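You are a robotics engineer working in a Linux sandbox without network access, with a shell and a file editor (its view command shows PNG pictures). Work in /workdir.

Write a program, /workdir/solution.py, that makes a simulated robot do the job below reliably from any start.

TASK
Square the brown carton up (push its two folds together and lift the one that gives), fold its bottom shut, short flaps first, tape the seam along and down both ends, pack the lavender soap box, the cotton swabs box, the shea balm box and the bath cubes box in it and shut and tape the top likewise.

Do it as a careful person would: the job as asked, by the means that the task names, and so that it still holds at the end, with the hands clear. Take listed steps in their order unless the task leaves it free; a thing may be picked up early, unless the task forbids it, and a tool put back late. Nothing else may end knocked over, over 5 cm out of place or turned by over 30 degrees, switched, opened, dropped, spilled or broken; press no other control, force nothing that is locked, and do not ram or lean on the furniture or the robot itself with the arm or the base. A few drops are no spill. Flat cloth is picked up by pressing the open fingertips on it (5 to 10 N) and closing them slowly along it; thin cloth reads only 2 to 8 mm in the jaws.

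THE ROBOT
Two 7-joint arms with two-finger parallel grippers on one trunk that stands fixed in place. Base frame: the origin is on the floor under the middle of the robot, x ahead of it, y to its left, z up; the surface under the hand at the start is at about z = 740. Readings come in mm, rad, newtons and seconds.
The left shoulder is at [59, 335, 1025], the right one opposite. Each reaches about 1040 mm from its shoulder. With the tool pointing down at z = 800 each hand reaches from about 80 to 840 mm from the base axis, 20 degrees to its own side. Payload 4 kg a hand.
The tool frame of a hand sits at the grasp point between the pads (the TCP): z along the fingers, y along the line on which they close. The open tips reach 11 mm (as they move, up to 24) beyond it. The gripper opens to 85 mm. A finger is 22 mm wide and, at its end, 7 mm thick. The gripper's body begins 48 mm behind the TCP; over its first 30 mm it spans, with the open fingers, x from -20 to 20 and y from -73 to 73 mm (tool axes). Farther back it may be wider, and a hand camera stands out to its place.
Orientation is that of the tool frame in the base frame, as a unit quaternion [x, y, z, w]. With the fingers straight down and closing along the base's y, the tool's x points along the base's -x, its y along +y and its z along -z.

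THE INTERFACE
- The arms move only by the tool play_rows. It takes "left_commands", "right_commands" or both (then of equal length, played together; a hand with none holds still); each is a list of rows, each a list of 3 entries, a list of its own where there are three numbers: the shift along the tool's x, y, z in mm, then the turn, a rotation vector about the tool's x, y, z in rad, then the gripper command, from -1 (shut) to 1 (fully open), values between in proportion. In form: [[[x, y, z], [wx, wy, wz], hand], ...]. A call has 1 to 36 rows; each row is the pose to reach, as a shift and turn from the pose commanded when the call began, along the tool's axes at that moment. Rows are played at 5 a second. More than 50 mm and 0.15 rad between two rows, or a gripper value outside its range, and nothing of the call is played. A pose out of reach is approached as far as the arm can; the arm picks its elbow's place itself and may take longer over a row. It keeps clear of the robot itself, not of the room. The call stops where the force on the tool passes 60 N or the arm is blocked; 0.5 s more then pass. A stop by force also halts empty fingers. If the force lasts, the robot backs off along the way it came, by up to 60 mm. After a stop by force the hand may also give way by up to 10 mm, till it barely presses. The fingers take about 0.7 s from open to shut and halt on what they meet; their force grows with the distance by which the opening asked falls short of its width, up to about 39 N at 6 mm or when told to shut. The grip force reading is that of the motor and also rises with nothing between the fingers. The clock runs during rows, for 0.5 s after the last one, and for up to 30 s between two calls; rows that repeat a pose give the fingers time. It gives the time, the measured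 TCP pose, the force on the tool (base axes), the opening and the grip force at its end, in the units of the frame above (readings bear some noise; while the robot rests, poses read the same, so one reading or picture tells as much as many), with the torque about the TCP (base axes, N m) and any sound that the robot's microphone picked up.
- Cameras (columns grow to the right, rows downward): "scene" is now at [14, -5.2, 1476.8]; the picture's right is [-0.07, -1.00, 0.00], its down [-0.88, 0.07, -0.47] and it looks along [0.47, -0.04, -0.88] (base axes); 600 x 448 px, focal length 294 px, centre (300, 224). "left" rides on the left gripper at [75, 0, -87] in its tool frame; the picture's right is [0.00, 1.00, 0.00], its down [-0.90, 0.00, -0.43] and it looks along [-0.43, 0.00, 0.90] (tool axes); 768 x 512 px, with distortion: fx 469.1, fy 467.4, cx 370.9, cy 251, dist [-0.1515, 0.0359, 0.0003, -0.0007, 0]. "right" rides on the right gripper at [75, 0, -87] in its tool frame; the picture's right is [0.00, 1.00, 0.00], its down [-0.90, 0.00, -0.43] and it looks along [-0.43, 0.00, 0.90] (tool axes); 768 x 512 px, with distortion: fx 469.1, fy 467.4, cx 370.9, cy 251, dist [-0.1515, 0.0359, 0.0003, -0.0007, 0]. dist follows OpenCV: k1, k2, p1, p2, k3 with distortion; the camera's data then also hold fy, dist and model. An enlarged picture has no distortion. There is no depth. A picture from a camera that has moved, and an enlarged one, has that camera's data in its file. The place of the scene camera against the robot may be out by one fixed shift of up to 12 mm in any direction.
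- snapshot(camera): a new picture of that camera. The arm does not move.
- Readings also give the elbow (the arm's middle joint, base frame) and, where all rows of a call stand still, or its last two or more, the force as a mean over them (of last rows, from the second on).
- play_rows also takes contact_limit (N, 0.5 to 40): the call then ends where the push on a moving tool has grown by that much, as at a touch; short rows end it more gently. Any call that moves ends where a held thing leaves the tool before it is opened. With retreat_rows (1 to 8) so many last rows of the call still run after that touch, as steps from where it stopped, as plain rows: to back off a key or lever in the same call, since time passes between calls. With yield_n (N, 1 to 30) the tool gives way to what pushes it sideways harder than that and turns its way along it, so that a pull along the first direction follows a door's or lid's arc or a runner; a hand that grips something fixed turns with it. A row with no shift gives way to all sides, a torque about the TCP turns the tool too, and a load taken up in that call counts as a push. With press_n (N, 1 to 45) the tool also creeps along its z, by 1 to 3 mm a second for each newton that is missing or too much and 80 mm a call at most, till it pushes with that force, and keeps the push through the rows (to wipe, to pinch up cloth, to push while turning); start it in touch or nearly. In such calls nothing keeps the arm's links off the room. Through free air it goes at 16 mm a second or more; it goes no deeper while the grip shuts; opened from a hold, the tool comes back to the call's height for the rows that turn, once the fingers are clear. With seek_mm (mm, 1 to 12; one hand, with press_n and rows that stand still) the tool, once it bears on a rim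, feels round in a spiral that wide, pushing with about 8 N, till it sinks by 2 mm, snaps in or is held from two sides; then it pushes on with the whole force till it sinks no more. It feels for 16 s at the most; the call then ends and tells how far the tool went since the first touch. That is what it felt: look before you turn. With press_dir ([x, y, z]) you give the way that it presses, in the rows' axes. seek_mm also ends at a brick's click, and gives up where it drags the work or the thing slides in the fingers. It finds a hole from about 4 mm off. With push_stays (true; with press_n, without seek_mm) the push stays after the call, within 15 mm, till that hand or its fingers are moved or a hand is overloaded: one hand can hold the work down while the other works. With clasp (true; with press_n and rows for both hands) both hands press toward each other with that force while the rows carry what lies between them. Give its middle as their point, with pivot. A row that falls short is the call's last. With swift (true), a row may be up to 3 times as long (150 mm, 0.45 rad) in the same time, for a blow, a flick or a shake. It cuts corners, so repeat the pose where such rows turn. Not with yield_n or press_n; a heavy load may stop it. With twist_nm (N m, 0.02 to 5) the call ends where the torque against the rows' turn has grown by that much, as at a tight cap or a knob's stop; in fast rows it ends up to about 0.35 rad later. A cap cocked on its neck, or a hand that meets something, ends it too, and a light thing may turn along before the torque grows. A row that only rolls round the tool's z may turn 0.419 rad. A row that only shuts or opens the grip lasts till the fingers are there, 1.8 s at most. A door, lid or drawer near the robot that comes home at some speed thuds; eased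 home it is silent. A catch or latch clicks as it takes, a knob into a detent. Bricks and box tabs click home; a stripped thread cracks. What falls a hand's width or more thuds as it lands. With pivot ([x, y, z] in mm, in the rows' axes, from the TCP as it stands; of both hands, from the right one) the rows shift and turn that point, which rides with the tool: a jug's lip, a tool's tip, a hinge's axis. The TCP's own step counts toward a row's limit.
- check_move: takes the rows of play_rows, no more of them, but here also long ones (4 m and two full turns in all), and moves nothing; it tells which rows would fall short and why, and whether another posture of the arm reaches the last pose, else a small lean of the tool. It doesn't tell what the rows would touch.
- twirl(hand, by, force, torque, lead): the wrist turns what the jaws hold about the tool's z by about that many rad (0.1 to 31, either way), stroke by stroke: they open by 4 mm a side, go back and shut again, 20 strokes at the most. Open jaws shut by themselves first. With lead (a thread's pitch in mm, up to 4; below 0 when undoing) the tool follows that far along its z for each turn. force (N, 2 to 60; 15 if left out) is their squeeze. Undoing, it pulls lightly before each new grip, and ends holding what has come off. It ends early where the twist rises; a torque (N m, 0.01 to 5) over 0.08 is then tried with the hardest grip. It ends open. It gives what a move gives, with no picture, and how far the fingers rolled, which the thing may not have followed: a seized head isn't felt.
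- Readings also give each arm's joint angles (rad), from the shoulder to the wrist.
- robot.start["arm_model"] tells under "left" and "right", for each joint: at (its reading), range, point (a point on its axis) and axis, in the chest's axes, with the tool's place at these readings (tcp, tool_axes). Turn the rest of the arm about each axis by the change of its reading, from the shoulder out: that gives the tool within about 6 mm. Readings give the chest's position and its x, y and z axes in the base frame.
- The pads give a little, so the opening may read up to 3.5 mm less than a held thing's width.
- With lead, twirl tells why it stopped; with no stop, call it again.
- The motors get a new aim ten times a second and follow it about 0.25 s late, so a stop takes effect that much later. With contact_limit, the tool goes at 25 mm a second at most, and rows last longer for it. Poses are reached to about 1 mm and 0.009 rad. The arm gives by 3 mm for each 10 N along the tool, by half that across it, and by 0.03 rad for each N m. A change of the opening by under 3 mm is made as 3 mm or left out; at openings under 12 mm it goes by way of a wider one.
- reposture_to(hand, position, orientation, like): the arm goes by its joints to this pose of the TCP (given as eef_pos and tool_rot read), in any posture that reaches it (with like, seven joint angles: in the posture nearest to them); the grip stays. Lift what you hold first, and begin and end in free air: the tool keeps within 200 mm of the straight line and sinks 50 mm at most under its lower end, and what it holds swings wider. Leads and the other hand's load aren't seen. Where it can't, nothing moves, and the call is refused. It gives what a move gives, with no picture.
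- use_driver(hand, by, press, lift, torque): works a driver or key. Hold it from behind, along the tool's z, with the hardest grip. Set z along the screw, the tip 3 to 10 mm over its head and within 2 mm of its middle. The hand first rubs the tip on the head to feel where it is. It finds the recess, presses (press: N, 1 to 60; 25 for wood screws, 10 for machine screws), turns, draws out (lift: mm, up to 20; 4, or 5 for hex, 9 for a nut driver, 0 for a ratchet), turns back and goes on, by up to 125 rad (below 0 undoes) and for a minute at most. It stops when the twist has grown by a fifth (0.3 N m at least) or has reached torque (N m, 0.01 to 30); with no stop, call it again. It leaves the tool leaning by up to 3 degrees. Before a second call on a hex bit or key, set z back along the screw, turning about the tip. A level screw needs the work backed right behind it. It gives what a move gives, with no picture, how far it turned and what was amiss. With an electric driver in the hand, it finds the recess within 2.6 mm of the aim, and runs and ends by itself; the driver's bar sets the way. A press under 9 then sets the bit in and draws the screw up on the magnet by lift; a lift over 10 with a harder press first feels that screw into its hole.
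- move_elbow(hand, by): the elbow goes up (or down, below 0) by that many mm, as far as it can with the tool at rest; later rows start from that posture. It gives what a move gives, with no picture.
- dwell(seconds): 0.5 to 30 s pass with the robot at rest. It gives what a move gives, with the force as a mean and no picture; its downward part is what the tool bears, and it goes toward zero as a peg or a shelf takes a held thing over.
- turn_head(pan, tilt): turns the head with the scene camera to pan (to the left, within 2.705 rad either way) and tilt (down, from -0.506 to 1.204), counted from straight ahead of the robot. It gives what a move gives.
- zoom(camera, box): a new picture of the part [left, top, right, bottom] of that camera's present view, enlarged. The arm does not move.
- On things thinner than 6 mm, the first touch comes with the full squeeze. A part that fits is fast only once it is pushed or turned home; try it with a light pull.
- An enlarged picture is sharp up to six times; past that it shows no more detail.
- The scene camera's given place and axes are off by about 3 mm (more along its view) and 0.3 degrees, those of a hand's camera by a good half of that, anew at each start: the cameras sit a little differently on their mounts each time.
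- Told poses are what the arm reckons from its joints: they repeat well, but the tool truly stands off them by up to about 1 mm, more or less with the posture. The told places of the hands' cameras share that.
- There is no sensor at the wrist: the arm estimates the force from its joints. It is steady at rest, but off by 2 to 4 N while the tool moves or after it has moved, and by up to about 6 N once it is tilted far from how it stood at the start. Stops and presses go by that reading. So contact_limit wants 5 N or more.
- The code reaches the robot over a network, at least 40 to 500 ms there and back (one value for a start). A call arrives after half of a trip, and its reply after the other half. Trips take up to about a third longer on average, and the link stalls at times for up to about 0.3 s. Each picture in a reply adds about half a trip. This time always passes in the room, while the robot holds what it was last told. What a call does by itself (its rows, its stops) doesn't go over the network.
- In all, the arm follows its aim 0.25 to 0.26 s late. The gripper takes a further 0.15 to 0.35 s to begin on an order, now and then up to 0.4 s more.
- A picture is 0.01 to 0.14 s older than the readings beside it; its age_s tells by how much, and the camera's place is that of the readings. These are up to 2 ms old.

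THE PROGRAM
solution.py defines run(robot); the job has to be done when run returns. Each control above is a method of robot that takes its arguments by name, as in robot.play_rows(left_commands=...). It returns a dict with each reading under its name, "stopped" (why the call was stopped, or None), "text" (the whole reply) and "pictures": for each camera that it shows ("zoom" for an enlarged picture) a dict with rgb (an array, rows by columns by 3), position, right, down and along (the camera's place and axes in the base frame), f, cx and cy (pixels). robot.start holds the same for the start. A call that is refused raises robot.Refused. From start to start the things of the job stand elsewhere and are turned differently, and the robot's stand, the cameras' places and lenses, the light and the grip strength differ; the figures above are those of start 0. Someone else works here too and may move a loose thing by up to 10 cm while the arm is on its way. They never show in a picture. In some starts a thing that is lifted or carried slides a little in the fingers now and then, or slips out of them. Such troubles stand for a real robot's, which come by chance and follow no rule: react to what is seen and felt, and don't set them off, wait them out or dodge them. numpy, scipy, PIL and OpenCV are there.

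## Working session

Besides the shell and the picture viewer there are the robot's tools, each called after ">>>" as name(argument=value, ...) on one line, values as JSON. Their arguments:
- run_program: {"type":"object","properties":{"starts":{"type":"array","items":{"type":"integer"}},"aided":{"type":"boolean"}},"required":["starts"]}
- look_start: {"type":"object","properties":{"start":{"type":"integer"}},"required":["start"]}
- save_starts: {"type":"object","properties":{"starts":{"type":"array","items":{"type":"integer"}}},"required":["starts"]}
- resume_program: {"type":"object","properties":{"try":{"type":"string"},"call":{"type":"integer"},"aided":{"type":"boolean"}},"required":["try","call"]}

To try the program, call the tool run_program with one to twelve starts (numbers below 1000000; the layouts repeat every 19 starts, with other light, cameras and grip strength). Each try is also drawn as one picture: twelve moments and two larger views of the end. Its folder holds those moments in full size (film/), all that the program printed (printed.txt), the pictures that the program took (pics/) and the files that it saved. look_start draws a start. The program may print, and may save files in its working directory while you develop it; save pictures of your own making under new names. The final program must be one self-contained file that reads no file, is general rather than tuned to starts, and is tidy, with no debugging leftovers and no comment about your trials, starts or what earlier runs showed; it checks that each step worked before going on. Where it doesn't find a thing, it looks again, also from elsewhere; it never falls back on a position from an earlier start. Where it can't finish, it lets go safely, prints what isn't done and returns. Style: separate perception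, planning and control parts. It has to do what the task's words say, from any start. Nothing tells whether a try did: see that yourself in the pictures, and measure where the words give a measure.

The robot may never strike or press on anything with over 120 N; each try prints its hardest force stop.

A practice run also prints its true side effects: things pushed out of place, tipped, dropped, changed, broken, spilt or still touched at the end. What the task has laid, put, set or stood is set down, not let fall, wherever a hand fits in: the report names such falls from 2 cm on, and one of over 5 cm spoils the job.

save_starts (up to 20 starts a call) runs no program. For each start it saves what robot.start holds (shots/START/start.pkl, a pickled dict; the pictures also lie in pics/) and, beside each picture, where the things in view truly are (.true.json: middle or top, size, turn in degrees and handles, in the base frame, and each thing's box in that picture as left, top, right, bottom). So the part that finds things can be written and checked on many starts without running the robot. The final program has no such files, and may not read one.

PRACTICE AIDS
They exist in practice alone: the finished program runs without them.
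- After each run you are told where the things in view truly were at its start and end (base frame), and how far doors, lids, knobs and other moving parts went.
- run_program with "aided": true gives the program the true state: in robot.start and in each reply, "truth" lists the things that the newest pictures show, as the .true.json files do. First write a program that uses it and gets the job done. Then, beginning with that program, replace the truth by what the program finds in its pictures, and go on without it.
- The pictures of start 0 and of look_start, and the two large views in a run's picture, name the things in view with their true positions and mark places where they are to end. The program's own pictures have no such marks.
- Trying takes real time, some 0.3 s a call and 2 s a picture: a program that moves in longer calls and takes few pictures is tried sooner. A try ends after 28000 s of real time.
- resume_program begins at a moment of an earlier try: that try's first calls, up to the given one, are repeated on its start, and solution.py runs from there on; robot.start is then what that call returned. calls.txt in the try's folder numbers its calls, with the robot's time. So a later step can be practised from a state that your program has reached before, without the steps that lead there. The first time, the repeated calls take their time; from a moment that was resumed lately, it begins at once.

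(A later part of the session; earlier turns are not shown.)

```bash
cd /workdir; cat dev/s/1_d_sight.py
```

```text
class Table:
    """Where the table's front edge is and what stands on it."""

    # Each thing's footprint as rectangles (from u, to u, from w, to w) with a border round them.
    FOOTPRINTS = {
        "leaflet": [(-LEAFLET_HALF[0], LEAFLET_HALF[0], 0, LEAFLET_DEPTH, 0)],
        "tray": [(-TRAY_HALF[0], TRAY_HALF[0], -TRAY_HALF[1], TRAY_HALF[1], 0)],
        "tape gun": [(GUN_HUB[0], GUN_HUB[0], GUN_HUB[1], GUN_HUB[1], ROLL_RADIUS), (-152, -15, -28, -5, 0),
                     (60, 155, -62, 0, 0), (-45, -15, -5, 25, 0)],
    }

    def __init__(self):
        self.places = {}

    def inside(self, points):
        """How far points (x, y) are from the front edge."""
        return self.places["table's edge"].local(points)[..., 0]

    def clearance(self, points):
        """How far points (x, y) are from the things."""
        return np.min([self.places[name].outside(points, *rectangle) - border
                       for name, parts in self.FOOTPRINTS.items() for *rectangle, border in parts], 0)

    def leaflet_distance(self, points):
        leaflet = self.places["leaflet"]
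        along, up, off = np.moveaxis((points - leaflet.at()) @ leaflet.frame @ axes(np.cross(X, LEAFLET_UP), X), -1, 0)
        return np.linalg.norm([np.maximum(0, np.abs(along) - LEAFLET_HALF[0]), np.maximum(0, up - 2 * LEAFLET_HALF[1]), off], axis=0)


class Sight:
    """Takes pictures and tells where the things are."""

    HEAD_POSES = ((-0.3, 1.0), (-0.12, 1.06), (-0.48, 0.96))       # pan and tilt (rad)
    # How each thing is looked for: its model and that one's height, the middle of the search, its spans and its steps.
    SEARCHES = {
        "carton": (carton_model(FLAT), 0, (460, -170, -90), (260, 280, 55), (12, 12, 4)),
        "tape gun": (gun_model(5), GUN_PLANE, (460, -560, 0), (240, 280, 60), (12, 12, 7.5)),
        "tray": (tray_model(), 0, (500, 180, 0), (260, 260, 90), (16, 16, 6)),
        "leaflet": (leaflet_model(), 0, (700, -220, -90), (220, 260, 40), (14, 14, 4)),
        "table's edge": (table_edge_model(), 0, (270, -170, 0), (170, 0, 12), (6, 6, 2)),
    }

    def __init__(self, robot, arms):
        self.robot, self.arms, self.table = robot, arms, Table()
        self.mounts = {hand: camera_mount(robot.start["pictures"][hand], arms.measured(hand)) for hand in HANDS}
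        self.shift = np.zeros(3)        # of the scene camera
        self.overview = None
        self.head_turns = 0

    # ---- pictures

    def _view(self, picture, shift):
        arms = self.arms
        return View(picture, shift, [hull for hand in HANDS for hull in
                                     arm_hulls(arms.models[hand].forward(arms.joints(hand))[2], arms.measured(hand))])

    def _from_elsewhere(self):
        """The whole scene, with the head in another pose."""
        pan, tilt = self.HEAD_POSES[self.head_turns % len(self.HEAD_POSES)]
        self.head_turns += 1
        self.robot.turn_head(pan=pan, tilt=tilt)
        self.overview = self.robot.snapshot(camera="scene")["pictures"]["scene"]
        return self._view(self.overview, self.shift)

    def _close_up(self, middle, radius):
        """The part of the scene round a point."""
        whole = View(self.overview, self.shift)
        half = whole.size * min(0.5, radius * whole.focal[1] / np.linalg.norm(middle - whole.position) / whole.size[1])
        centre = np.clip(whole.project(middle), half, whole.size - half)
        box = [int(value) for value in (*(centre - half), *(centre + half))]
        return self._view(self.robot.zoom(camera="scene", box=box)["pictures"]["zoom"], self.shift)

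    def _from_hand(self, hand):
        picture, pose = self.robot.snapshot(camera=hand)["pictures"][hand], self.arms.measured(hand)
        return self._view(picture, pose.p + pose.R @ self.mounts[hand] - picture["position"])

    # ---- the table

    def survey(self):
        """Find all that stands on the table. Returns the places of the flat carton and of the tape gun."""
        view = self._from_elsewhere()
        for name, (model, height, *search) in self.SEARCHES.items():
            fit = Fitter([view], partial(on_table, height=height)).search(model, *search)
            if not fit.good(0.15):
                raise Trouble(f"the {name} is not to be seen")
            self.table.places[name] = fit.place
        return self.table.places.pop("carton"), self.table.places["tape gun"]

    def _correct(self, change):
        """Shift the scene camera, and with it what was surveyed."""
        eye, self.shift = self.shift + self.overview["position"], self.shift + change
        for name, place in self.table.places.items():
            point = place.at() + change + (place.at() - eye) * change[2] / (eye[2] - TABLE)
            self.table.places[name] = Place(*point[:2], place.yaw)

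    # ---- the carton

    def _carton_view(self, place, shape, reach):
        return self._close_up(place.at(HALF_SHORT) if shape == FLAT else place.at(0, 0, 110), 195 + reach)

    def carton(self, expected, shapes):
        """The carton's place, and which of the shapes it has."""
        found = []
        for reach, turn in ((45, 10), (135, 30), (250, 80)):
            if reach > 200:
                self._from_elsewhere()
            found.append(fit_carton([self._carton_view(expected, shapes[0], reach)], expected, shapes, reach, turn))
            if found[-1][0].good(0.28):
                break
        fit, shape = max(found, key=lambda option: option[0].edges)
        if not fit.good():
            raise Trouble("the carton is not to be seen")
        return fit.place, shape

    def align(self, expected, shape, hands):
        """The carton's place by the cameras of these hands, which is also used to correct the scene camera."""
        scene = self._carton_view(expected, shape, 45)
        fits = [fit_carton([self._from_hand(hand)], expected, [shape], 30, 8) for hand in hands]
        fits = [(fit.place, shape) for fit, shape in fits if fit.good()]
        if not fits or not fits[0][0].near(fits[-1][0], 6, 3):
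            raise Trouble("the carton is not where it was")
        place = fits[0][0].toward(fits[-1][0], 0.5)
        error = camera_error([scene], carton_model(fits[0][1]), place.at(), place.frame, 18)
        if not error.good():
            raise Trouble("the cameras do not agree on the carton")
        self._correct(error.values)
        return place

    def carton_moved(self, place, shape):
        """Whether the carton is plainly somewhere else, or gone."""
        fit = fit_carton([self._carton_view(place, shape, 45)], place, [shape], 45, 10)[0]
        return not fit.good() or not fit.place.near(place, 7, 3)

    def untaped(self, carton, shape):
        """The parts of the seam and of the end walls on which the hands' cameras see too little tape."""
        missing = []
        for hand, end in zip(HANDS, (-1, 1)):
            view = self._from_hand(hand)
            place = fit_carton([view], carton, [shape], 12, 4)[0].place
            corner = place.at(end * OUT_LONG, 0, shape.rim + BOARD)
            parts = {"seam": (-end * place.u, range(10, 110, 10), 8), "end wall": (-Z, range(10, 50, 10), 3)}
            for name, (way, starts, least) in parts.items():
                if sum(view.shows_tape(corner + start * way, way, place.w) for start in starts) < least:
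                    missing.append(f"the {name} on the {hand}")
        return missing

    # ---- the tape gun

    def _gun_at(self, fit):
        self.table.places["tape gun"] = fit.place
        return fit.place

    def find_gun(self, expected, carton, shape):
        """The gun as it lies on the table, with the right hand aside."""
        screens = carton_model(shape).screens(carton)
        looks = ((partial(self._close_up, expected.at(), 220), 110, 50), (partial(self._from_hand, "right"), 200, 90),
                 (self._from_elsewhere, 400, 180))
        for look, reach, turn in looks:
            fit = fit_lying_gun(look(), expected, reach, turn, screens)
            if fit.good(together=0.9):
                return self._gun_at(fit)
        raise Trouble("the tape gun is not to be seen")

    def lying_gun(self, expected):
        """The gun under the right hand."""
        fit = fit_lying_gun(self._from_hand("right"), expected, 110, 30)
        if not fit.good(together=0.9):
            raise Trouble("the tape gun is not under the hand")
        return self._gun_at(fit)

    def held_gun(self, hold):
        fit, hold = fit_hold(self._from_hand("right"), self.arms.measured("right"), hold)
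        if not fit.good():
            raise Trouble("the tape gun is not as it should be in the hand")
        return hold

    # ---- the goods

    def _box_anyhow(self, view, expected, reach, screens):
        """A box near the expected one: as that lies if that fits, else on any of its faces. None if there is none."""
        width, length, height = expected.size
        for sizes in ([expected.size], [(height, length, width), (width, height, length)]):
            fit, box = max((fit_box(view, replace(expected, size=size), reach, 90, screens) for size in sizes),
                           key=lambda option: option[0].score)
            if fit.good(0.3, 0.75):
                return box
        return None

    def goods(self, names, carton):
        """Those of the boxes that are on the tray or elsewhere on the table, but not in the carton."""
        tray, screens = self.table.places["tray"], carton_model(UPRIGHT).screens(carton)
        view = self._close_up(tray.at(), 230)
        found = [self._box_anyhow(view, Box(name, tray, GOODS[name], TRAY_FLOOR), 170, screens) for name in names]
        if not found[0]:
            rough = self._box_anyhow(self._from_elsewhere(), Box(names[0], tray.toward(carton, 0.5), GOODS[names[0]], 0), 380, screens)
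            found[0] = rough and self._box_anyhow(self._close_up(rough.place.at(), 150), rough, 30, screens)
        return {box.name: box for box in found if box and not box.within(carton)}

    def box(self, expected, reach):
        """The box under the left hand."""
        fit, box = fit_box(self._from_hand("left"), expected, reach, 40)
        if not fit.good(0.1, 0.62):
            raise Trouble(f"the {expected.name} is not under the hand")
        return box

    def packed_box(self, expected, carton):
        """The box in the carton under the left hand, or None."""
        return self._box_anyhow(self._from_hand("left"), expected, 45, carton_model(UPRIGHT).screens(carton))
```

```bash
cd /workdir; cat dev/s/2_plan.py
```

```text
# ======================================================================================
# Planning: hand poses for each manoeuvre, and where on the table to do them
# ======================================================================================

FOLD_GAP = 68.0             # the fingers' spread on the flat carton and on its end walls
CLASP_HALF = 108.0          # a clasp aims this far from the middle, so that it squeezes gently
CLASP_TILT, TURN_TILT = 50.0, 12.0
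HOLD_SIDE = 33.0            # the hand on the short flaps leaves this room for the first long flap
START_LEAN, FIRST_LEAN, TOP_LEAN, END_LEAN, CUT_LEAN = 10.0, 15.0, 20.0, 54.0, 34.0
START_DEPTH, END_DEPTH, CUT_DEPTH = 60.0, 74.0, 56.0
WALL_ROLL = OUT_LONG + ROLLER_RADIUS            # the roller's middle as it touches an end wall

# Places of the roller's middle as (along the seam, above the top, lean of the gun).
APPROACH = ((-72, 82, FIRST_LEAN), (-80, 42, FIRST_LEAN), (-OUT_LONG, 27, FIRST_LEAN),
            (-WALL_ROLL - 6, 18, FIRST_LEAN), (-WALL_ROLL - 13, 0, FIRST_LEAN), (-WALL_ROLL - 13, -START_DEPTH, START_LEAN))
STRIP = ((-WALL_ROLL, -START_DEPTH, START_LEAN), (-HALF_LONG, 12, FIRST_LEAN), (HALF_LONG, 12, TOP_LEAN),
         (WALL_ROLL, 0, END_LEAN), (WALL_ROLL, -END_DEPTH, END_LEAN), (WALL_ROLL + 20, -CUT_DEPTH, CUT_LEAN))
STACK_OFFSET, GRIP_DEPTH = 49.0, 18.0
CARRY_HEIGHT = TABLE + RIM_UPRIGHT + FLAP + 65      # of the TCP with a box in the hand

# The carton's section about the clasped point as (away from the robot, up), before each quarter turn.
QUARTER_TURNS = {
    "tube": ((-FLAT_HALF, FLAT_HALF), (-OUT_SHORT, OUT_SHORT)),
    "inverted": ((-OUT_SHORT, OUT_SHORT), (-FLAT_HALF, WALL / 2 + BOARD)),
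    "lying": ((-FLAT_HALF + 12, WALL / 2 + BOARD + 12), (-OUT_SHORT, OUT_SHORT)),
}


def slide_poses(flat, height):
    """Both hands on top of the flat carton."""
    return (Pose.touching(flat.at(FLAT_LEFT + 40, 0, height), axes(-Z, flat.u), 0.0),
            Pose.touching(flat.at(FLAT_RIGHT - 40, 0, height), axes(-Z, flat.u), 0.0))


def flat_viewing_poses(flat):
    """Both hands with their cameras looking down on the flat carton."""
    return [Pose(flat.at(HALF_SHORT + side * 110, 55, 215), axes(-Z, flat.w), FULL_GAP) for side in (-1, 1)]


def left_fold_pose(flat, tilt, push):
    """The left fingers against the fold that stays on the table."""
    spot = flat.at(FLAT_LEFT + push, 0, 0.6 + 2 * PAD_HALF * sin(tilt) + 4 * ramp(tilt, 10, 30))
    return Pose.touching(spot, leaning(-flat.u, tilt, -flat.u), FOLD_GAP, x=-PAD_HALF)


def right_fold_pose(flat, angle, push=0.0, press=0.0, hooked=False):
    """The right fingers on the fold that rises, with the end walls at this angle to the table.

    The near finger keeps to the wall; on the way up the far one swings over the top to press on it.
    """
    u, w = flat.u, flat.w
    dip, swing = (1.0, 1.0) if hooked else (ramp(angle, 45, 62), ramp(angle, 60, 82))
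    closing = cos(13 * dip) * (u * sin(55 * swing) - w * cos(55 * swing)) - sin(13 * dip) * Z
    fingers = unit(-Z + closing * closing[2])
    side = np.cross(closing, fingers)
    R = axes(fingers, side * np.sign(side @ (u + w)))
    short = 2 * HALF_SHORT
    height = short * sin(angle) - 4 * ramp(angle, 10, 30) - press
    along = HALF_LONG + short * cos(angle) + BOARD * sin(angle)
    if angle > 80:
        along -= max(0.0, BOARD + short * sin(angle) - height) * cos(angle) / sin(angle)
    spot = flat.at(along - push, -FOLD_GAP / 2, height) - FOLD_GAP / 2 * closing
    return Pose.touching(spot, R, FOLD_GAP, x=-PAD_HALF)


def clasp_poses(middle, u, half, tilt, pitch=0.0):
    """Both hands against the end walls, leaning out by tilt and toward the robot by pitch."""
    up = cos(pitch) * Z - sin(pitch) * np.cross(Z, u)
    poses = []
    for out in (-u, u):
        R = axes(-sin(tilt) * out - cos(tilt) * up, -cos(tilt) * out + sin(tilt) * up)
        poses.append(Pose.touching(middle + half * out, R, FOLD_GAP, x=PAD_HALF))
    return tuple(poses)


def clasp_middle(carton, shape):
    """The place under the point about which the carton is tipped."""
    return carton.shifted(HALF_SHORT * cos(shape.wall) * (shape.stand == "tube"), -12.0 * (shape.stand == "lying"))


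def clasp_height(section, turned):
    """How high the clasped point is while the carton, turned by this angle, just touches the table."""
    return max(a * sin(turned) - b * cos(turned) for a, b in itertools.product(*section))


def pinch_pose(carton, rim, gap):
    """A hand astride the far long flap."""
    return Pose(carton.at(0, HALF_SHORT + BOARD / 2, rim + FLAP - 18), axes(-Z, -carton.u), gap)


def flap_point(hinge, out, angle, radius):
    """A point on the outer face of a flap that is folded in by this angle."""
    return hinge + radius * (cos(angle) * Z - sin(angle) * out) + BOARD * (cos(angle) * out + sin(angle) * Z)


def short_flap_poses(carton, rim, left_angle, right_angle, back=0.0):
    """The shut left hand behind its short flap, and the open right hand astride the other one."""
    u, height, tilt = carton.u, rim - SHORT_DROP, 20 + 25 * ramp(left_angle, 10, 45)
    hinge = carton.at(-HALF_LONG - back, HOLD_SIDE - 9, height)
    radius, edge = (56.0, -PAD_HALF) if left_angle <= 90 - tilt else (56.0 - 2 * PAD_HALF, PAD_HALF)
    R = spin(u, 12) @ leaning(-u, tilt, -u)
    left = Pose.touching(flap_point(hinge, -u, left_angle, radius), R, 0.0, x=edge)
    hinge = carton.at(HALF_LONG + back, HOLD_SIDE, height)
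    spot = flap_point(hinge, u, right_angle, 62.0 + 5.5 * ramp(right_angle, 60, 90))
    right = Pose.touching(spot - FULL_GAP / 2 * u, axes(-Z, carton.w), FULL_GAP)
    return left, right


def long_flap_pose(carton, rim, side, angle, press=0.0, lead=0.0):
    """The fingertips on the top edge of the long flap on this side; lead takes them toward its hinge.

    The camera is toward the far side for both hands, so the left hand leans more as it nears the right one.
    """
    out = side * carton.w
    tilt = 35.0 if side > 0 else 28 + 20 * ramp(angle, 0, 40)
    hinge, R = carton.at(0, side * HALF_SHORT, rim), leaning(out, tilt, carton.w)
    if angle <= 90 - tilt:
        spot, edge = flap_point(hinge, out, angle, FLAP), -lead
    else:
        spot, edge = flap_point(hinge, out, angle, FLAP - PAD_HALF - lead), PAD_HALF
    return Pose.touching(spot - press * Z, R, FULL_GAP / 2, x=side * edge)


def seam_hold_pose(carton, rim, press):
    """The left hand astride the seam, near the end that is taped last."""
    R = leaning(carton.u, 8, carton.u)
    return Pose.touching(carton.at(62, 0, rim + BOARD - press), R, 72.0, x=PAD_HALF)


def side_hold_pose(carton, rim, press):
    """The left hand on the near long flap, out of the gun's way."""
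    R = leaning(-carton.w, 43, carton.w)
    return Pose.touching(carton.at(0, -58, rim + BOARD - press), R, 72.0, x=-PAD_HALF)


@dataclass(frozen=True, eq=False)
class GunHold:
    """How the right hand holds the gun: the TCP and the tool's axes in the gun's frame."""
    p: np.ndarray
    R: np.ndarray

    @staticmethod
    def tilted(tilt):
        return GunHold(GUN_GRIP, leaning(-X, tilt, X))

    @property
    def tilt(self):
        return float(np.degrees(np.arcsin(self.R[0, 2])))

    def hand(self, origin, frame, gap=0.0):
        """The hand's pose for the gun at this origin with these axes."""
        return Pose(origin + frame @ self.p, frame @ self.R, gap)

    def gun(self, pose):
        """The gun's origin and axes for the hand at this pose."""
        frame = pose.R @ self.R.T
        return pose.p - frame @ self.p, frame

    def lying(self, gun, gap):
        return self.hand(gun.at(0, 0, GUN_PLANE), gun.frame, gap)

    def rolling(self, carton, rim, along, above, lean):
        """The roller's middle in the seam's plane, with the gun leaning from upright toward the last end."""
        frame = axes(carton.w, -cos(lean) * Z - sin(lean) * carton.u)
        return self.hand(carton.at(along, 0, rim + BOARD + above) - frame @ GUN_ROLLER, frame)

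    def balls(self, pose):
        """The gun's bulk as (middle, radius), for the hand at this pose."""
        origin, frame = self.gun(pose)
        return [(origin + frame @ GUN_BUTT, 20), (origin + frame @ GUN_HUB, ROLL_RADIUS + 3)]

    def start_balls(self, carton, rim):
        """Where the gun is while the left hand holds the seam."""
        return [ball for where in (APPROACH[0], APPROACH[-1], (-78, 6, FIRST_LEAN))
                for ball in self.balls(self.rolling(carton, rim, *where))]

    def secure(self):
        """Whether the handle is still well between the pads, at a tilt that the arm can work with."""
        along, _, up = self.p - GUN_GRIP
        return -25 < along < 14 and up < 12 and -11 < self.tilt < 48

    def roller(self, pose):
        origin, frame = self.gun(pose)
        return origin + frame @ GUN_ROLLER


def stacked(box, carton, end, base):
    """The box in this end of the carton at this height, with its w axis toward the middle."""
    return replace(box, place=carton.shifted(end * STACK_OFFSET, turn=end * 90), base=base)


def box_pose(box, along=6.0, across=0.0):
    """The left hand shut on a box, with the camera toward its w axis and this far from its middle."""
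    return Pose.touching(box.place.at(across, along, box.top - GRIP_DEPTH), axes(-Z, box.place.w), box.size[0])


def outline(u0, u1, w0, w1, step=25.0):
    """Points round a rectangle, as (u, w)."""
    us, ws = (np.linspace(a, b, 2 + int((b - a) / step)) for a, b in ((u0, u1), (w0, w1)))
    return np.array([(u, w) for u in us for w in (w0, w1)] + [(u, w) for u in (u0, u1) for w in ws])


class SitePlanner:
    """Chooses places where the carton fits and both arms have room. Margins are in rad, or mm / 150."""

    SWIVELS = np.arange(0.0, 91.0, 10.0)
    CHEST_FRONT, CHEST_TOP = 170.0, 897.0

    def __init__(self, models, table):
        self.models, self.table = models, table
        self.sites = np.array([(x, y, 0.0) for x in range(320, 600, 10) for y in range(-340, -30, 10)])

    def margins(self, hand, pose, sites, load=(), avoid=()):
        """The margin of a pose that is shifted to each site, for each swivel of the elbow.

        The balls of `load` ride with the hand; the forearm keeps off those of `avoid`.
        """
        arm = self.models[hand]
        p, (side, _, along) = pose.p + sites, pose.R.T
        wrists = p - arm.hand * along
        elbows = arm.elbows(wrists, self.SWIVELS)
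        span = np.linalg.norm(wrists - arm.shoulder, axis=1)
        bend = (span ** 2 - arm.upper ** 2 - arm.fore ** 2) / (2 * arm.upper * arm.fore)
        elbow_joint = np.arccos(np.clip(bend, -1, 1))
        wrist_joint = np.arccos(np.clip((wrists[:, None] - elbows) @ along / arm.fore, -1, 1))
        joints = np.minimum(arm.high[3] - elbow_joint + 0.1, elbow_joint - 0.25 - np.maximum(0, bend - 1))
        joints = np.minimum(joints[:, None], np.minimum(arm.high[5] - wrist_joint, wrist_joint - 0.15))
        room = elbows[..., 2] - (TABLE + 200)
        balls = [(p, 25), (p - 60 * along, 60), (p - 97 * along + 80 * side, 22), (p - 130 * along, 42)]
        balls += [(point + sites, radius) for point, radius in load]
        for point, radius in balls:
            room = np.minimum(room, line_distance(point[:, None], arm.shoulder, elbows) - ARM_RADIUS - radius)
        for point, radius in avoid:
            room = np.minimum(room, line_distance((point + sites)[:, None], elbows, wrists[:, None]) - ARM_RADIUS - radius)
        for point, radius in balls + [(p - 220 * along, 42), (wrists, ARM_RADIUS)]:
            chest = np.hypot(np.maximum(0, point[:, 0] - self.CHEST_FRONT), np.maximum(0, point[:, 2] - self.CHEST_TOP))
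            post = line_distance(point, arm.shoulder, arm.shoulder - 130 * Z) - 50
            free = np.minimum(np.minimum(chest, post), self.table.leaflet_distance(point) - 10)
            room = np.minimum(room, free[:, None] - radius)
        return np.minimum(joints, room / 150)

    def floor_margin(self, yaw, points, sites, spare):
        """The margin of an outline to the things on the table; negative where it has less than `spare`."""
        spots = sites[:, None, :2] + points @ Place(0, 0, yaw).frame[:2, :2].T
        return (self.table.clearance(spots).min(1) - spare) / 60

    def edge_margin(self, yaw, sites):
        """How well the middle of each wall stands inside the table's edge."""
        walls = np.array([(-OUT_LONG, 0), (OUT_LONG, 0), (0, -OUT_SHORT), (0, OUT_SHORT)])
        return (self.table.inside(sites[:, None, :2] + walls @ Place(0, 0, yaw).frame[:2, :2].T).min(1) - 10) / 120

    def turning_site(self, near, flat):
        """Where to tip the carton over, and the hands' pitch at the start; if flat, it is also opened there."""
        footprint = [outline(-185, 185, -FLAT_HALF, FLAT_HALF)]
        if flat:
            footprint = [outline(-OUT_LONG, FLAT_RIGHT, -FLAT_HALF, FLAT_HALF),
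                         outline(FLAT_LEFT - 34, FLAT_RIGHT + 32, -45, 45)]
        best = (-np.inf,)
        for yaw, pitch in itertools.product((-102, -96, -90, -84, -78), (40, 30, 20)):
            origin = Place(0, 0, yaw)
            score = np.minimum(self.floor_margin(yaw, np.vstack(footprint), self.sites, 2),
                               self.edge_margin(yaw, self.sites))
            poses = [clasp_poses(origin.at(0, 0, height), origin.u, half, CLASP_TILT, pitch - turned)
                     for height, turned in ((OUT_SHORT, 0), (FLAT_HALF, 0), (FLAT_HALF, 90), (70, 90))
                     for half in (CLASP_HALF, 135)]
            if flat:
                poses += [(left_fold_pose(origin, 30, 0), right_fold_pose(origin, angle)) for angle in (2, 96, 140)]
            for pair in poses:
                for hand, pose in zip(HANDS, pair):
                    score = np.minimum(score, self.margins(hand, pose, self.sites).max(1))
            away = np.hypot(self.sites[:, 0] - near.x, self.sites[:, 1] - near.y)
            score = np.minimum(score, 0.3) - away / 6000 - abs(yaw + 90) / 600 + pitch / 1500
            i = score.argmax()
            best = max(best, (score[i], *self.sites[i, :2], yaw, pitch))
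        if best[0] < -0.1:
            raise Trouble("there is no room on the table to turn the carton over")
        return Place(*best[1:4]), best[4]

    def gun_hold(self, gun):
        """The most tilted hold, up to 25 degrees, in which the right arm reaches the gun."""
        for tilt in (25, 20, 15, 10, 5):
            hold = GunHold.tilted(tilt)
            if self.margins("right", hold.lying(gun, 0), np.zeros((1, 3))).max() > 0.13:
                return hold
        return GunHold.tilted(0)

    def viewing_pose(self, carton, rim):
        """The left hand with its camera looking down on the open carton from its left."""
        return Pose(carton.at(0, 0, rim + FLAP + 80) + 150 * Y, leaning(Y, 15, Y), FULL_GAP)

    def end_viewing_pose(self, hand, carton, rim):
        """A hand with its camera on the end wall on its side."""
        out = -self.models[hand].side * carton.u
        options = []
        for turn, across, tilt in itertools.product((0, 30, -30, 60, -60), (0, -40, 40), (10, 0)):
            side = spin(Z, turn) @ out
            R = leaning(side, tilt, side)
            pose = Pose(carton.at(0, across, rim + 170) + (OUT_LONG + 100) * out - R @ HAND_CAMERA, R, FULL_GAP)
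            margin = min(self.margins(hand, pose, np.zeros((1, 3))).max(), 0.35)
            options.append((margin - abs(turn) / 600 - abs(across) / 800 + tilt / 500, pose))
        return max(options, key=lambda option: option[0])[1]

    def gun_rest(self, gun, hold):
        """The hand's pose for laying the gun down; where that tilt is out of reach, the table turns it in the fingers."""
        rest = hold.lying(gun, 0)
        while rest.R[:, 2] @ gun.u > 0.05 and self.margins("right", rest, np.zeros((1, 3))).max() < 0.1:
            rest = replace(rest, R=spin(gun.w, 3) @ rest.R)
        return rest

    def taping_margin(self, origin, hold, sites, rim):
        """The margin of both arms along the whole strip, each with its elbow at its best place."""
        right = [hold.rolling(origin, rim, *where) for where in APPROACH + STRIP]
        right = [self.margins("right", pose, sites, load=hold.balls(pose)) for pose in right]
        left = [self.margins("left", seam_hold_pose(origin, rim, press), sites, avoid=hold.start_balls(origin, rim))
                for press in (0, -65)]
        return np.minimum(np.min(left, 0).max(1), np.min(right, 0).max(1))

    def taping_site(self, hold, rim):
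        """Where to shut and tape the carton, and to pack it if it stands upright."""
        best = (-np.inf,)
        for yaw in range(-170, -124, 5):
            origin = Place(0, 0, yaw)
            score = np.minimum(self.floor_margin(yaw, outline(-OUT_LONG, OUT_LONG, -OUT_SHORT, OUT_SHORT), self.sites, 8),
                               self.edge_margin(yaw, self.sites))
            sites = self.sites[score > -0.1]
            score = np.minimum(score[score > -0.1], self.taping_margin(origin, hold, sites, rim))
            poses = [(hand, pose.moved(lift * Z)) for angle, lift in ((0, 40), (45, 0), (90, 0))
                     for hand, pose in zip(HANDS, short_flap_poses(origin, rim, angle, angle, back=lift / 2))]
            poses += [(hand, long_flap_pose(origin, rim, side, angle).moved(lift * Z))
                      for hand, side in zip(HANDS, (-1, 1)) for angle, lift in ((0, 30), (90, 0))]
            poses += [("left", side_hold_pose(origin, rim, 0))]
            if rim == RIM_UPRIGHT:
                poses += [("left", Pose(origin.at(end * STACK_OFFSET), axes(-Z, -end * origin.u), 0).level(CARRY_HEIGHT))
                          for end in (-1, 1)]
            for hand, pose in poses:
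                score = np.minimum(score, self.margins(hand, pose, sites).max(1))
            if len(sites):
                i = score.argmax()
                best = max(best, (score[i], *sites[i, :2], yaw))
        if best[0] < -0.05:
            raise Trouble("there is no room on the table to tape the carton")
        return Place(*best[1:])

    def box_grip(self, box, others, carton):
        """The box with its w axis to the best side for the camera, and the open left hand where it has the most room."""
        finger = outline(0, 9, -PAD_HALF, PAD_HALF, 6)
        bulk = np.vstack([outline(-73, 73, -20, 20), outline(-47, 47, -40, 76), outline(-18, 18, -52, 96)])
        options = []
        for turned in map(box.turned, range(4)):
            place, (width, length, _) = turned.place, turned.size
            if width > FULL_GAP - 16:
                continue
            pose, model = box_pose(turned), self.models["left"]
            ease = min(self.margins("left", pose, np.zeros((1, 3))).max(), np.pi - 0.1 - abs(model.usual(pose)[6]), 0.25)
            for along, left, right in itertools.product(np.arange(0, min(36, length / 2 - 6), 3), *[(11, 8, 5, 3.5, 2.5)] * 2):
                pads = np.vstack([(finger + (width / 2 + slack, 0)) * (side, 1) for side, slack in ((-1, left), (1, right))])
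                pads, hand = [place.at(0, along)[:2] + points @ place.frame[:2, :2].T for points in (pads, bulk)]
                room = min(left, right, *[other.clearance(pads).min() + 1 for other in others],
                           carton.outside(hand, -OUT_LONG, OUT_LONG, -OUT_SHORT, OUT_SHORT).min() / 2)
                score = min(room, 6) + room / 10 - abs(along - 6) / 20 - abs(left - right) / 10 + 12 * ease + place.w @ (X - Y) / 4
                options.append((score, turned, box_pose(turned, along, (right - left) / 2).opened(width + left + right)))
        if not options:
            raise Trouble(f"the {box.name} lies so that it cannot be taken")
        return max(options, key=lambda option: option[0])[1:]

    def slide_path(self, start, goal):
        """Places by which the flat carton gets to the goal with the most room."""
        points = outline(FLAT_LEFT, FLAT_RIGHT, -FLAT_HALF, FLAT_HALF)
        middle = (FLAT_LEFT + FLAT_RIGHT) / 2
        a, b = start.shifted(middle), goal.shifted(middle)
        best = None
        for turned, dx, dy in itertools.product((0.5, 0.15, 0.85), (0, -25, -50), (0, -25, 25)):
            half = a.toward(b, 0.5)
            via = Place(half.x + dx, half.y + dy, a.toward(b, turned).yaw)
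            path = [p.toward(q, f).shifted(-middle) for p, q in ((a, via), (via, b)) for f in (0.25, 0.5, 0.75, 1)]
            room = [self.table.clearance(p.at()[:2] + points @ p.frame[:2, :2].T).min() for p in path]
            score = np.minimum(room, 25).sum() + 4 * min(min(room), 15) - np.hypot(dx, dy) / 10
            if best is None or score > best[0]:
                best = (score, path)
        return best[1]
```

```bash
cd /workdir; cat dev/s/3_control.py; sed -n 20,32p dev/s/1_a_view.py
```

```text
# ======================================================================================
# Control
# ======================================================================================

class Arms:
    """Moves the hands through poses in the base frame and keeps track of what they were last told."""

    ROWS_PER_CALL = 36

    def __init__(self, robot, models):
        self.robot, self.models, self.reading = robot, models, robot.start
        self.told = {hand: self.measured(hand) for hand in HANDS}
        self.held = {}      # the width of what each hand holds
        self.sounds = []

    def measured(self, hand):
        turn = Rotation.from_quat(self.reading[hand + "_tool_rot"]).as_matrix()
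        return Pose(np.array(self.reading[hand + "_eef_pos"], float), turn, self.opening(hand))

    def opening(self, hand):
        return float(self.reading[hand + "_opening"])

    def joints(self, hand):
        return np.array(self.reading[hand + "_joint angles"], float)

    def force(self, hand):
        return np.array(self.reading[hand + "_ft_force"], float)

    def torque(self, hand):
        return np.array(self.reading[hand + "_torque"], float)

    def give(self, hand):
        """How far a load has pushed the hand off the pose it was told."""
        return self.measured(hand).p - self.told[hand].p

    def heard(self, sound):
        return any(sound in line for line in self.sounds)

    def _check_loads(self):
        for hand, width in list(self.held.items()):
            squeezed = self.opening(hand) > self.told[hand].gap + 0.8 and self.reading[hand + "_gripper_force"] > 3
            if not squeezed or abs(self.opening(hand) - width) > 5:
                del self.held[hand]
                raise Trouble(f"the {hand} hand has lost its hold")

    def _note(self, reading):
        self.reading = reading
        self.sounds += [line for line in reading["text"].splitlines() if line.startswith("heard")]

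    def _adopt(self, hand):
        self.told[hand] = self.measured(hand).opened(self.told[hand].gap)

    def _rows(self, legs, step, turn):
        """Poses for each hand, row by row, through its waypoints; the hands pass their waypoints together."""
        now = {hand: self.told[hand] for hand in legs}
        rows = []
        for i in range(max(map(len, legs.values()))):
            goal = {hand: poses[min(i, len(poses) - 1)] for hand, poses in legs.items()}
            count = max(max(np.linalg.norm(goal[hand].p - now[hand].p) / step,
                            np.linalg.norm(now[hand].turn_to(goal[hand])) / turn) for hand in legs)
            count = max(1, int(np.ceil(count - 1e-6)))
            rows += [{hand: now[hand].toward(goal[hand], k / count) for hand in legs} for k in range(1, count + 1)]
            now = goal
        return rows

    def _play(self, rows, options):
        """One call. Returns the number of rows that were done, and why it stopped, if it did."""
        commands = {}
        for hand in rows[0]:
            start = self.told[hand]
            commands[hand + "_commands"] = [
                [(start.R.T @ (row[hand].p - start.p)).tolist(), start.turn_to(row[hand]).tolist(),
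                 float(np.clip(2 * row[hand].gap / FULL_GAP - 1, -1, 1))] for row in rows]
        try:
            self._note(self.robot.play_rows(**commands, **options))
        except self.robot.Refused as refusal:
            raise Trouble(f"a move was refused: {refusal}") from refusal
        stop = self.reading["stopped"]
        if not stop:
            self.told.update(rows[-1])
            short = [line for line in self.reading["text"].splitlines() if "out of reach" in line]
            for hand in rows[0]:
                if any(line.startswith(hand) for line in short):
                    self._adopt(hand)
            return len(rows), short[0] if short else None
        number = re.search(r"row (\d+)", stop)
        done = min(int(number.group(1)), len(rows)) if number else len(rows)
        self.told.update(rows[done - 1])
        for hand in HANDS:
            self._adopt(hand)
        return done, stop

    def reposture(self, hand, pose, q=None):
        """Go by the joints to a nearby pose in free air, in this posture or the usual one."""
        q = self.models[hand].usual(pose) if q is None else q
        try:
            self._note(self.robot.reposture_to(hand=hand, position=pose.p.tolist(), like=q.tolist(),
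                                               orientation=Rotation.from_matrix(pose.R).as_quat().tolist()))
        except self.robot.Refused:
            return
        self.told[hand] = pose.opened(self.told[hand].gap)

    def unwind(self, hand):
        """Bring an arm whose hand is far from everything into its usual posture, if it is not."""
        model, q = self.models[hand], self.joints(hand)
        if q[1] < 0.05 or q[5] < 0.1 or abs(q[4]) > 2 or model.swivel(model.forward(q)[2]) < 3:
            self.reposture(hand, self.told[hand])

    def _set_elbow(self, hand, q):
        """Swing the elbow to its place in this posture, with the tool at rest."""
        model = self.models[hand]
        now = model.forward(self.joints(hand))[2]
        if model.swivel(now) < 2:
            return self.reposture(hand, self.told[hand], q)
        try:
            self._note(self.robot.move_elbow(hand=hand, by=float(model.forward(q)[2][3, 2] - now[3, 2])))
        except self.robot.Refused:
            pass

    def ready_elbow(self, hand, poses, enough=0.05, avoid=()):
        """Set the elbow so that the arm can follow the poses. Returns how many of them it then can."""
        model, q = self.models[hand], self.joints(hand)
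        margins = model.margins_along(q, poses, avoid)
        if margins.min() >= enough:
            return len(poses)

        def merit(margins, swivel):
            return np.minimum.accumulate(np.minimum(margins, 0.35)).mean() + min(margins.min(), 0.35) - abs(swivel - 40) / 900

        best = (merit(margins, 40), margins, None)
        for swivel, posture in model.swung(q, self.told[hand]):
            margins = model.margins_along(posture, poses, avoid)
            if merit(margins, swivel) > best[0] + 0.01:
                best = (merit(margins, swivel), margins, posture)
        _, margins, posture = best
        if posture is not None:
            self._set_elbow(hand, posture)
        tight = np.flatnonzero(margins < min(0.04, margins[0] - 0.01))
        return max(2, tight[0] - 2) if len(tight) else len(poses)

    def prepare(self, left=None, right=None, avoid=()):
        """Set the elbows for a whole manoeuvre while the hands are still free."""
        for hand, poses in zip(HANDS, (left, right)):
            if poses is not None:
                self.ready_elbow(hand, [row[hand] for row in self._rows({hand: list(poses)}, 60, 0.2)], 0.25, avoid)

    def move(self, left=None, right=None, step=45.0, turn=0.13, rest=0, **options):
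        """Play waypoints (or one pose) for one hand or both. Returns whether a touch ended it early."""
        legs = {hand: [poses] if isinstance(poses, Pose) else list(poses)
                for hand, poses in zip(HANDS, (left, right)) if poses is not None}
        rows = self._rows(legs, step, turn)
        rows += rows[-1:] * rest
        for _ in range(len(rows) + 4):
            if not rows:
                break
            before = dict(self.told)
            count = min(self.ready_elbow(hand, [row[hand] for row in rows[:self.ROWS_PER_CALL]]) for hand in rows[0])
            done, stop = self._play(rows[:count], options)
            self._check_loads()
            if not stop:
                rows = rows[done:]
            elif "left the tool" in stop:
                # Fingers that come free of a load read like a loss, so go on.
                rest_of = [{**before, **row} for row in rows[done - 1:]]
                rows = self._rows({hand: [row[hand] for row in rest_of] for hand in HANDS}, step, turn)
            elif "contact_limit" in options and "out of reach" not in stop:
                return True
            else:
                raise Trouble(stop)
        return False

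    def grip(self, hand, gap):
        self.move(**{hand: self.told[hand].opened(gap)}, rest=4)

    def take(self, hand, gap, width):
        self.grip(hand, gap)
        self.held[hand] = width
        self._check_loads()

    def release(self, hand, gap):
        del self.held[hand]
        self.grip(hand, gap)

    def lift(self, left=None, right=None, step=30.0):
        """Shift the hands by these vectors."""
        shifts = {hand: shift for hand, shift in zip(HANDS, (left, right)) if shift is not None}
        self.move(**{hand: self.told[hand].moved(shift) for hand, shift in shifts.items()}, step=step)

    def _roll_path(self, hand, goal):
        """Waypoints to the goal that roll the way round for which the wrist has the room."""
        start = self.told[hand]
        upright = [spin_between(pose.R[:, 2], -Z) @ pose.R for pose in (start, goal)]
        roll = np.degrees(np.arctan2(np.cross(upright[0][:, 0], upright[1][:, 0])[2], upright[0][:, 0] @ upright[1][:, 0]))
        model, best = self.models[hand], None
        for angle in (roll, roll - 360 * np.sign(roll)):
            path = []
            for share in np.linspace(0, 1, 9)[1:]:
                along = unit((1 - share) * start.R[:, 2] + share * goal.R[:, 2])
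                R = spin_between(-Z, along) @ spin(Z, share * angle) @ upright[0]
                path.append(Pose(start.p + share * (goal.p - start.p), R, goal.gap))
            q, beyond = self.joints(hand), 0.0
            for pose in path:
                q = model.follow(q, pose, limited=False)[0]
                beyond = max(beyond, abs(q[6]) - 2.6)
            cost = beyond + abs(angle) / 720
            if best is None or cost < best[0]:
                best = (cost, path)
        return best[1]

    def carry(self, hand, goal):
        """Go to a pose in free air with a long load, by the way that leaves the joints the most room."""
        start, model = self.told[hand], self.models[hand]
        best = (-np.inf, None)
        for share, turned, inward in itertools.product((0.25, 0.5), (0.25, 0.5, 0.75), (0, 60, 120)):
            via = start.toward(goal, turned)
            p = start.p + share * (goal.p - start.p)
            via = replace(via, p=p + inward * unit((model.shoulder - p) * [1, 1, 0])).level(max(start.p[2], goal.p[2]) - 30)
            rows = [row[hand] for row in self._rows({hand: [via, goal]}, 80, 0.25)]
            merit = min(model.margins_along(self.joints(hand), rows).min(), 0.25) - inward / 3000
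            best = max(best, (merit, via), key=lambda option: option[0])
        self.move(**{hand: [best[1], goal]}, step=30, turn=0.1)

    def swing(self, left=None, right=None):
        """Go straight to poses in free air, however far the hands have to roll."""
        self.move(**{hand: self._roll_path(hand, goal) for hand, goal in zip(HANDS, (left, right)) if goal is not None},
                  turn=0.145)
        "kraft": (30, 14, 0.12, 0.25), "red": (3, 13, 0.42, 0.55), "orange": (24, 13, 0.52, 0.66),
        "purple": (280, 50, 0.08, 0.2), "teal": (168, 45, 0.08, 0.2), "pink": (352, 24, 0.12, 0.22),
    }

    def __init__(self, picture, shift=(0, 0, 0), hulls=()):
        self.rgb = np.asarray(picture["rgb"], np.float32)[..., :3]
        self.position = np.array(picture["position"], float) + shift
        self.axes = np.array([picture[name] for name in ("right", "down", "along")], float)
        self.focal = np.array([picture["f"], picture.get("fy", picture["f"])], float)
        self.centre = np.array([picture["cx"], picture["cy"]], float) - 0.5
        self.distortion = np.array(picture.get("dist", np.zeros(5)), float)
        self.size = np.array(self.rgb.shape[1::-1])
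        self.clear = np.zeros(self.rgb.shape[:2], np.float32)
```

```bash
cd /workdir; sed -n 1,290p dev/s/4_job.py
```

```text
# ======================================================================================
# The job
# ======================================================================================

class Job:
    """The steps in their order. Each looks before it touches, and looks again to see that it worked.

    A step that raises Trouble can be begun anew once the hands have let go.
    """

    ASIDE = {"left": np.array([430.0, 210.0, 1035.0]), "right": np.array([430.0, -520.0, 1035.0])}
    ATTEMPTS = 5

    def __init__(self, robot):
        models = {hand: ArmModel(robot.start, hand) for hand in HANDS}
        self.arms = Arms(robot, models)
        self.sight = Sight(robot, self.arms)
        self.planner = SitePlanner(models, self.sight.table)
        self.carton = self.shape = self.site = self.pitch = None
        self.gun = self.gun_home = self.hold = self.box_home = None
        self.stacks = {-1: FLOOR, 1: FLOOR}
        self.strip_laid = False
        self.attempt = 0

    def steps(self):
        return [
            ("look the table over", self.survey),
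            ("square the carton up", self.square_up),
            ("stand it bottom up", lambda: self.quarter_turn(TUBE, INVERTED)),
            ("place it for taping", self.bring_to_taping),
            ("fold the bottom shut", self.fold_shut),
            ("tape the bottom", self.tape),
            ("put the tape gun back", self.put_gun_back),
            ("place the carton for turning", self.carry_shut),
            ("lay it on its side", lambda: self.quarter_turn(INVERTED.shut(), LYING)),
            ("stand it upright", lambda: self.quarter_turn(LYING, UPRIGHT)),
            ("place it for packing", self.bring_to_taping),
            *[(f"pack the {name}", partial(self.pack, name)) for name in GOODS],
            ("fold the top shut", self.fold_shut),
            ("tape the top", self.tape),
            ("put the tape gun back", self.put_gun_back),
        ]

    def do(self, step):
        for self.attempt in range(self.ATTEMPTS):
            try:
                return step()
            except Trouble as trouble:
                last = trouble
                self.let_go()
        raise last

    def let_go(self):
        """Put down what the hands hold and take them aside, as far as each part of that works."""
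        for part in (self.withdraw_gun, partial(self.withdraw, "left"), partial(self.withdraw, "right"),
                     self.return_box, self.return_gun, partial(self.aside, left=-Y, right=X)):
            with suppress(Trouble):
                part()

    def withdraw(self, hand):
        arms = self.arms
        if hand not in arms.held:
            if 2 < arms.opening(hand) - arms.told[hand].gap:
                arms.grip(hand, min(FULL_GAP, arms.opening(hand) + 12))
            pose = arms.measured(hand).opened(arms.told[hand].gap)
            back = pose.moved(-30 * pose.R[:, 2])
            arms.move(**{hand: [back, back.level(max(back.p[2], self.ASIDE[hand][2]))]}, step=15)

    def aside(self, left=None, right=None):
        """Take the hands out of the view of the carton, each with its camera toward the given side."""
        goals = {hand: Pose(self.ASIDE[hand], axes(-Z, camera), FOLD_GAP)
                 for hand, camera in zip(HANDS, (left, right)) if camera is not None and hand not in self.arms.held}
        if goals:
            self.arms.swing(**goals)
        for hand in goals:
            self.arms.unwind(hand)

    def look(self, *shapes):
        """Find the carton, which has one of these shapes or else the one it had."""
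        self.carton, self.shape = self.sight.carton(self.carton, shapes or [self.shape])
        return self.carton

    def confirm(self):
        if self.sight.carton_moved(self.carton, self.shape):
            raise Trouble("the carton was moved")

    def survey(self):
        arms = self.arms
        arms.move(**{hand: [arms.told[hand].level(max(1045, arms.told[hand].p[2])),
                            replace(arms.told[hand], p=self.ASIDE[hand])] for hand in HANDS})
        for hand in HANDS:
            arms.reposture(hand, Pose(self.ASIDE[hand], axes(-Z, X), FULL_GAP))
        self.carton, self.gun = self.sight.survey()
        self.look(FLAT)

    # ---- squaring up

    def slide_flat(self):
        """Draw the flat carton to where there is room to open it and tip it over."""
        arms = self.arms
        arms.swing(*flat_viewing_poses(self.carton))
        flat = self.carton = self.sight.align(self.carton, FLAT, HANDS)
        self.site, self.pitch = self.planner.turning_site(flat, flat=True)
        path = [slide_poses(place, 4) for place in [flat] + self.planner.slide_path(flat, self.site)]
        arms.swing(*slide_poses(flat, 150))
        arms.prepare(*zip(*path))
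        arms.move(*slide_poses(flat, 45))
        self.confirm()
        arms.move(*path[0], step=8, rest=2)
        arms.move(*zip(*path), step=10, turn=0.05, rest=2)
        arms.move(*[[pose, pose.moved(90 * Z)] for pose in slide_poses(self.site, 30)], step=20)
        self.carton = self.site
        if not self.look(FLAT).near(self.site, 20, 6):
            raise Trouble("the flat carton did not come along")

    def lift_fold(self, push, lower):
        """Push the folds together and lift the right one. Where the carton stays flat, lay it down again."""
        arms, flat, first = self.arms, self.carton, self.shape.wall

        def poses(angle, push):
            return (left_fold_pose(flat, 7 + 15 * ramp(angle, 50, 75) + 8 * ramp(angle, 85, 92), push),
                    right_fold_pose(flat, angle, push, lower * ramp(angle, 30, 10)))

        def follow(*angles):
            angles = [angle for angle in angles if angle >= first] or [first]
            arms.move(*zip(*[poses(angle, push * ramp(angle, 42, 12)) for angle in angles]), step=4, turn=0.06, rest=2)

        start = poses(first, -10)
        arms.swing(*[pose.moved((110 + 150 * sin(first)) * Z) for pose in start])
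        arms.prepare([start[0], left_fold_pose(flat, 30, 0), left_fold_pose(flat, 10, -120).moved(170 * Z)],
                     [right_fold_pose(flat, angle) for angle in (first, 45, 70, 96, 120, 144) if angle >= first])
        arms.move(*[[pose.moved(60 * Z), pose.moved(20 * Z)] for pose in start])
        arms.move(*start, step=8)
        follow(2, 2, *range(3, 13))
        follow(*range(15, 46, 3))
        if (arms.give("right") - arms.give("left")) @ flat.u > 17:
            follow(*range(42, 2, -4), 2)
            arms.move(*start, step=4)
            raise Trouble("the carton does not open")
        follow(*range(50, 90, 5), 88, 92, 96)

    def fold_past_square(self):
        """Fold the walls well past square, so that they spring back to about square."""
        arms, flat = self.arms, self.carton
        arms.move(right=right_fold_pose(flat, 97, press=11), step=2, rest=2)
        left = arms.told["left"]
        arms.move(left=[left.moved(10 * Z - 12 * flat.u), left.moved(70 * Z - 50 * flat.u),
                        left_fold_pose(flat, 10, -120).moved(170 * Z)])
        arms.move(right=[right_fold_pose(flat, angle, press=11 - 5 * ramp(angle, 105, 120))
                         for angle in np.linspace(97, 144, 12)], step=8, rest=2)
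        arms.move(right=[right_fold_pose(flat, angle, press=6 - 10 * ramp(angle, 110, 90), hooked=True)
                         for angle in np.linspace(144, 85, 24)], step=8, rest=2)
        right = arms.told["right"]
        arms.move(right=[right.moved(30 * flat.u + 15 * Z), right.moved(100 * flat.u + 70 * Z)], step=15)

    def square_up(self):
        if self.attempt:
            self.look(FLAT, *HALF_OPEN, TUBE)
        if self.shape == FLAT and not (self.site and self.carton.near(self.site, 20, 6)):
            self.slide_flat()
        self.lift_fold(*((19, 0), (23, 2), (23, -2))[self.attempt % 3])
        self.fold_past_square()
        self.aside(left=-Y, right=Y)
        self.look(TUBE, *HALF_OPEN, FLAT)
        if self.shape.wall < 72:
            raise Trouble("the carton does not stay square")

    # ---- moving and turning the carton

    def clasp(self, poses, path):
        """Close both hands on the end walls and follow the path; poses(half) has them that far from the middle."""
        arms = self.arms
        arms.move(*poses(OUT_LONG + 22), step=30)
        arms.move(*poses(OUT_LONG + 4), step=10)
        arms.move(*poses(CLASP_HALF), step=3, rest=2)
        if (arms.give("right") - arms.give("left")) @ self.carton.u < 2:
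            raise Trouble("the carton is not between the hands")
        arms.move(*zip(*path), step=10, turn=0.06, rest=2)

    def quarter_turn(self, before, after):
        """Tip the carton a quarter turn away from the robot, between both hands."""
        arms, section = self.arms, QUARTER_TURNS[before.stand]
        if self.attempt:
            self.look(before, after)
            if self.shape.stand == after.stand:
                return

        def poses(place, turned, half, lift=0.0):
            middle = place.at(0, 0, clasp_height(section, turned) + lift)
            return clasp_poses(middle, place.u, half, CLASP_TILT, self.pitch - turned)

        start = clasp_middle(self.carton, self.shape)
        arms.swing(*poses(start, 0, OUT_LONG + 45, 90))
        path = [poses(start.toward(self.site, turned / 90), turned, CLASP_HALF, 10) for turned in range(0, 91, 6)]
        arms.prepare(*zip(*path))
        self.confirm()
        self.clasp(lambda half: poses(start, 0, half), path)
        arms.move(*poses(self.site, 90, CLASP_HALF, 1), step=3, rest=2)
        arms.move(*poses(self.site, 90, OUT_LONG + 8, 1), step=4)
        arms.move(*zip(poses(self.site, 90, OUT_LONG + 25, 8), poses(self.site, 60, OUT_LONG + 70, 110)))
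        self.carton = self.site
        if after != LYING:
            self.aside(left=X, right=Y)
        self.look(after, before)
        if self.shape.stand != after.stand:
            raise Trouble("the carton did not tip over")

    def carry_shut(self):
        """Take the carton with its taped bottom up to where it can be tipped over, between both hands."""
        arms, start = self.arms, self.look()
        self.site, self.pitch = self.planner.turning_site(start, flat=False)

        def poses(place, half, lift=0.0):
            return clasp_poses(place.at(0, 0, RIM_INVERTED - 28 + lift), place.u, half, TURN_TILT)

        arms.swing(*poses(start, OUT_LONG + 25, 90))
        self.confirm()
        self.clasp(lambda half: poses(start, half),
                   [poses(start.toward(self.site, share), CLASP_HALF, 7) for share in np.linspace(0, 1, 13)])
        arms.move(*poses(self.site, CLASP_HALF, 0), step=3, rest=2)
        arms.move(*poses(self.site, OUT_LONG + 8), step=4)
        arms.move(*poses(self.site, OUT_LONG + 60, 40))
        self.carton = self.site
        if not self.look().near(self.site, 25, 8):
            raise Trouble("the carton did not come along")

    def bring_to_taping(self):
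        """Take the open carton by its far long flap to where it is shut and taped."""
        arms, rim = self.arms, self.shape.rim
        start = self.look() if self.attempt else self.carton
        goal = self.planner.taping_site(self.planner.gun_hold(self.gun), rim)
        above = pinch_pose(start, rim, 40).moved(70 * Z)
        arms.swing(right=above.level(max(above.p[2], self.ASIDE["right"][2])))
        arms.move(right=above)
        self.confirm()
        arms.move(right=pinch_pose(start, rim, 40), step=15)
        arms.take("right", 0, BOARD)
        arms.move(right=[pinch_pose(start.toward(goal, share), rim + 1, 0) for share in np.linspace(0, 1, 16)],
                  step=12, turn=0.08, rest=2)
        arms.release("right", 40)
        arms.lift(right=70 * Z)
        self.carton = goal
        arms.move(right=arms.told["right"].level(self.ASIDE["right"][2]))
        arms.swing(left=self.planner.viewing_pose(goal, rim), right=Pose(self.ASIDE["right"], axes(-Z, goal.w), FOLD_GAP))
        self.carton = self.sight.align(goal, self.shape, ["left"])
        self.aside(left=X)
        if not self.carton.near(goal, 20, 6):
            raise Trouble("the carton did not come along")

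    # ---- the flaps

    def fold_short_flaps(self):
        """Ends with the open right hand holding both short flaps down."""
        arms, carton, rim = self.arms, self.carton, self.shape.rim
        start = short_flap_poses(carton, rim, 0, 0, back=18)
        arms.swing(*[pose.moved(lift * Z) for pose, lift in zip(start, (50, 60))])
        self.confirm()
        arms.move(*start, step=20)
        path = [short_flap_poses(carton, rim, min(95, angle + 15 * ramp(angle, 25, 55)), angle)
                for angle in range(0, 96, 5)]
        arms.move(*zip(*path), step=7, rest=2)
        above = start[0].moved(40 * Z).opened(FULL_GAP / 2)
        arms.move(left=[arms.told["left"].moved(12 * Z - 25 * carton.u), above, above.moved(-110 * carton.w)], step=25)

    def fold_long_flap(self, hand, first, lead):
        arms, carton, rim, side = self.arms, self.carton, self.shape.rim, -1 if hand == "left" else 1
        above = long_flap_pose(carton, rim, side, first, press=-15)
        path = [long_flap_pose(carton, rim, side, angle, 4 * ramp(angle, 80, 50), lead * ramp(angle, 55, 85))
                for angle in np.linspace(first, 91, 16)]
        arms.swing(**{hand: above.moved(20 * Z + 30 * side * carton.w)})
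        arms.prepare(**{hand: path})
        arms.move(**{hand: above}, step=20)
        arms.move(**{hand: path[0]}, step=4, rest=2)
        arms.move(**{hand: path}, step=6, rest=2)

    def fold_shut(self):
        arms, shapes = self.arms, self.shape.folding_stages()
        carton, rim = self.look(*(shapes if self.attempt else shapes[:1])), self.shape.rim
        near, far = self.shape.flaps[:2]
        if max(near, far) < 20:
            self.fold_short_flaps()
        self.fold_long_flap("left", near, lead=20)
        arms.lift(right=110 * Z * (max(near, far) < 20), step=20)
        self.fold_long_flap("right", far, lead=10)
        arms.move(*[[long_flap_pose(carton, rim, side, angle, lead=20 * ramp(angle, 30, 80))
                     for angle in np.linspace(90, 25, 12)] for side in (-1, 1)], step=8)
        arms.lift(left=50 * Z - 40 * carton.w, right=50 * Z + 40 * carton.w)
        self.aside(left=-Y, right=X)
```

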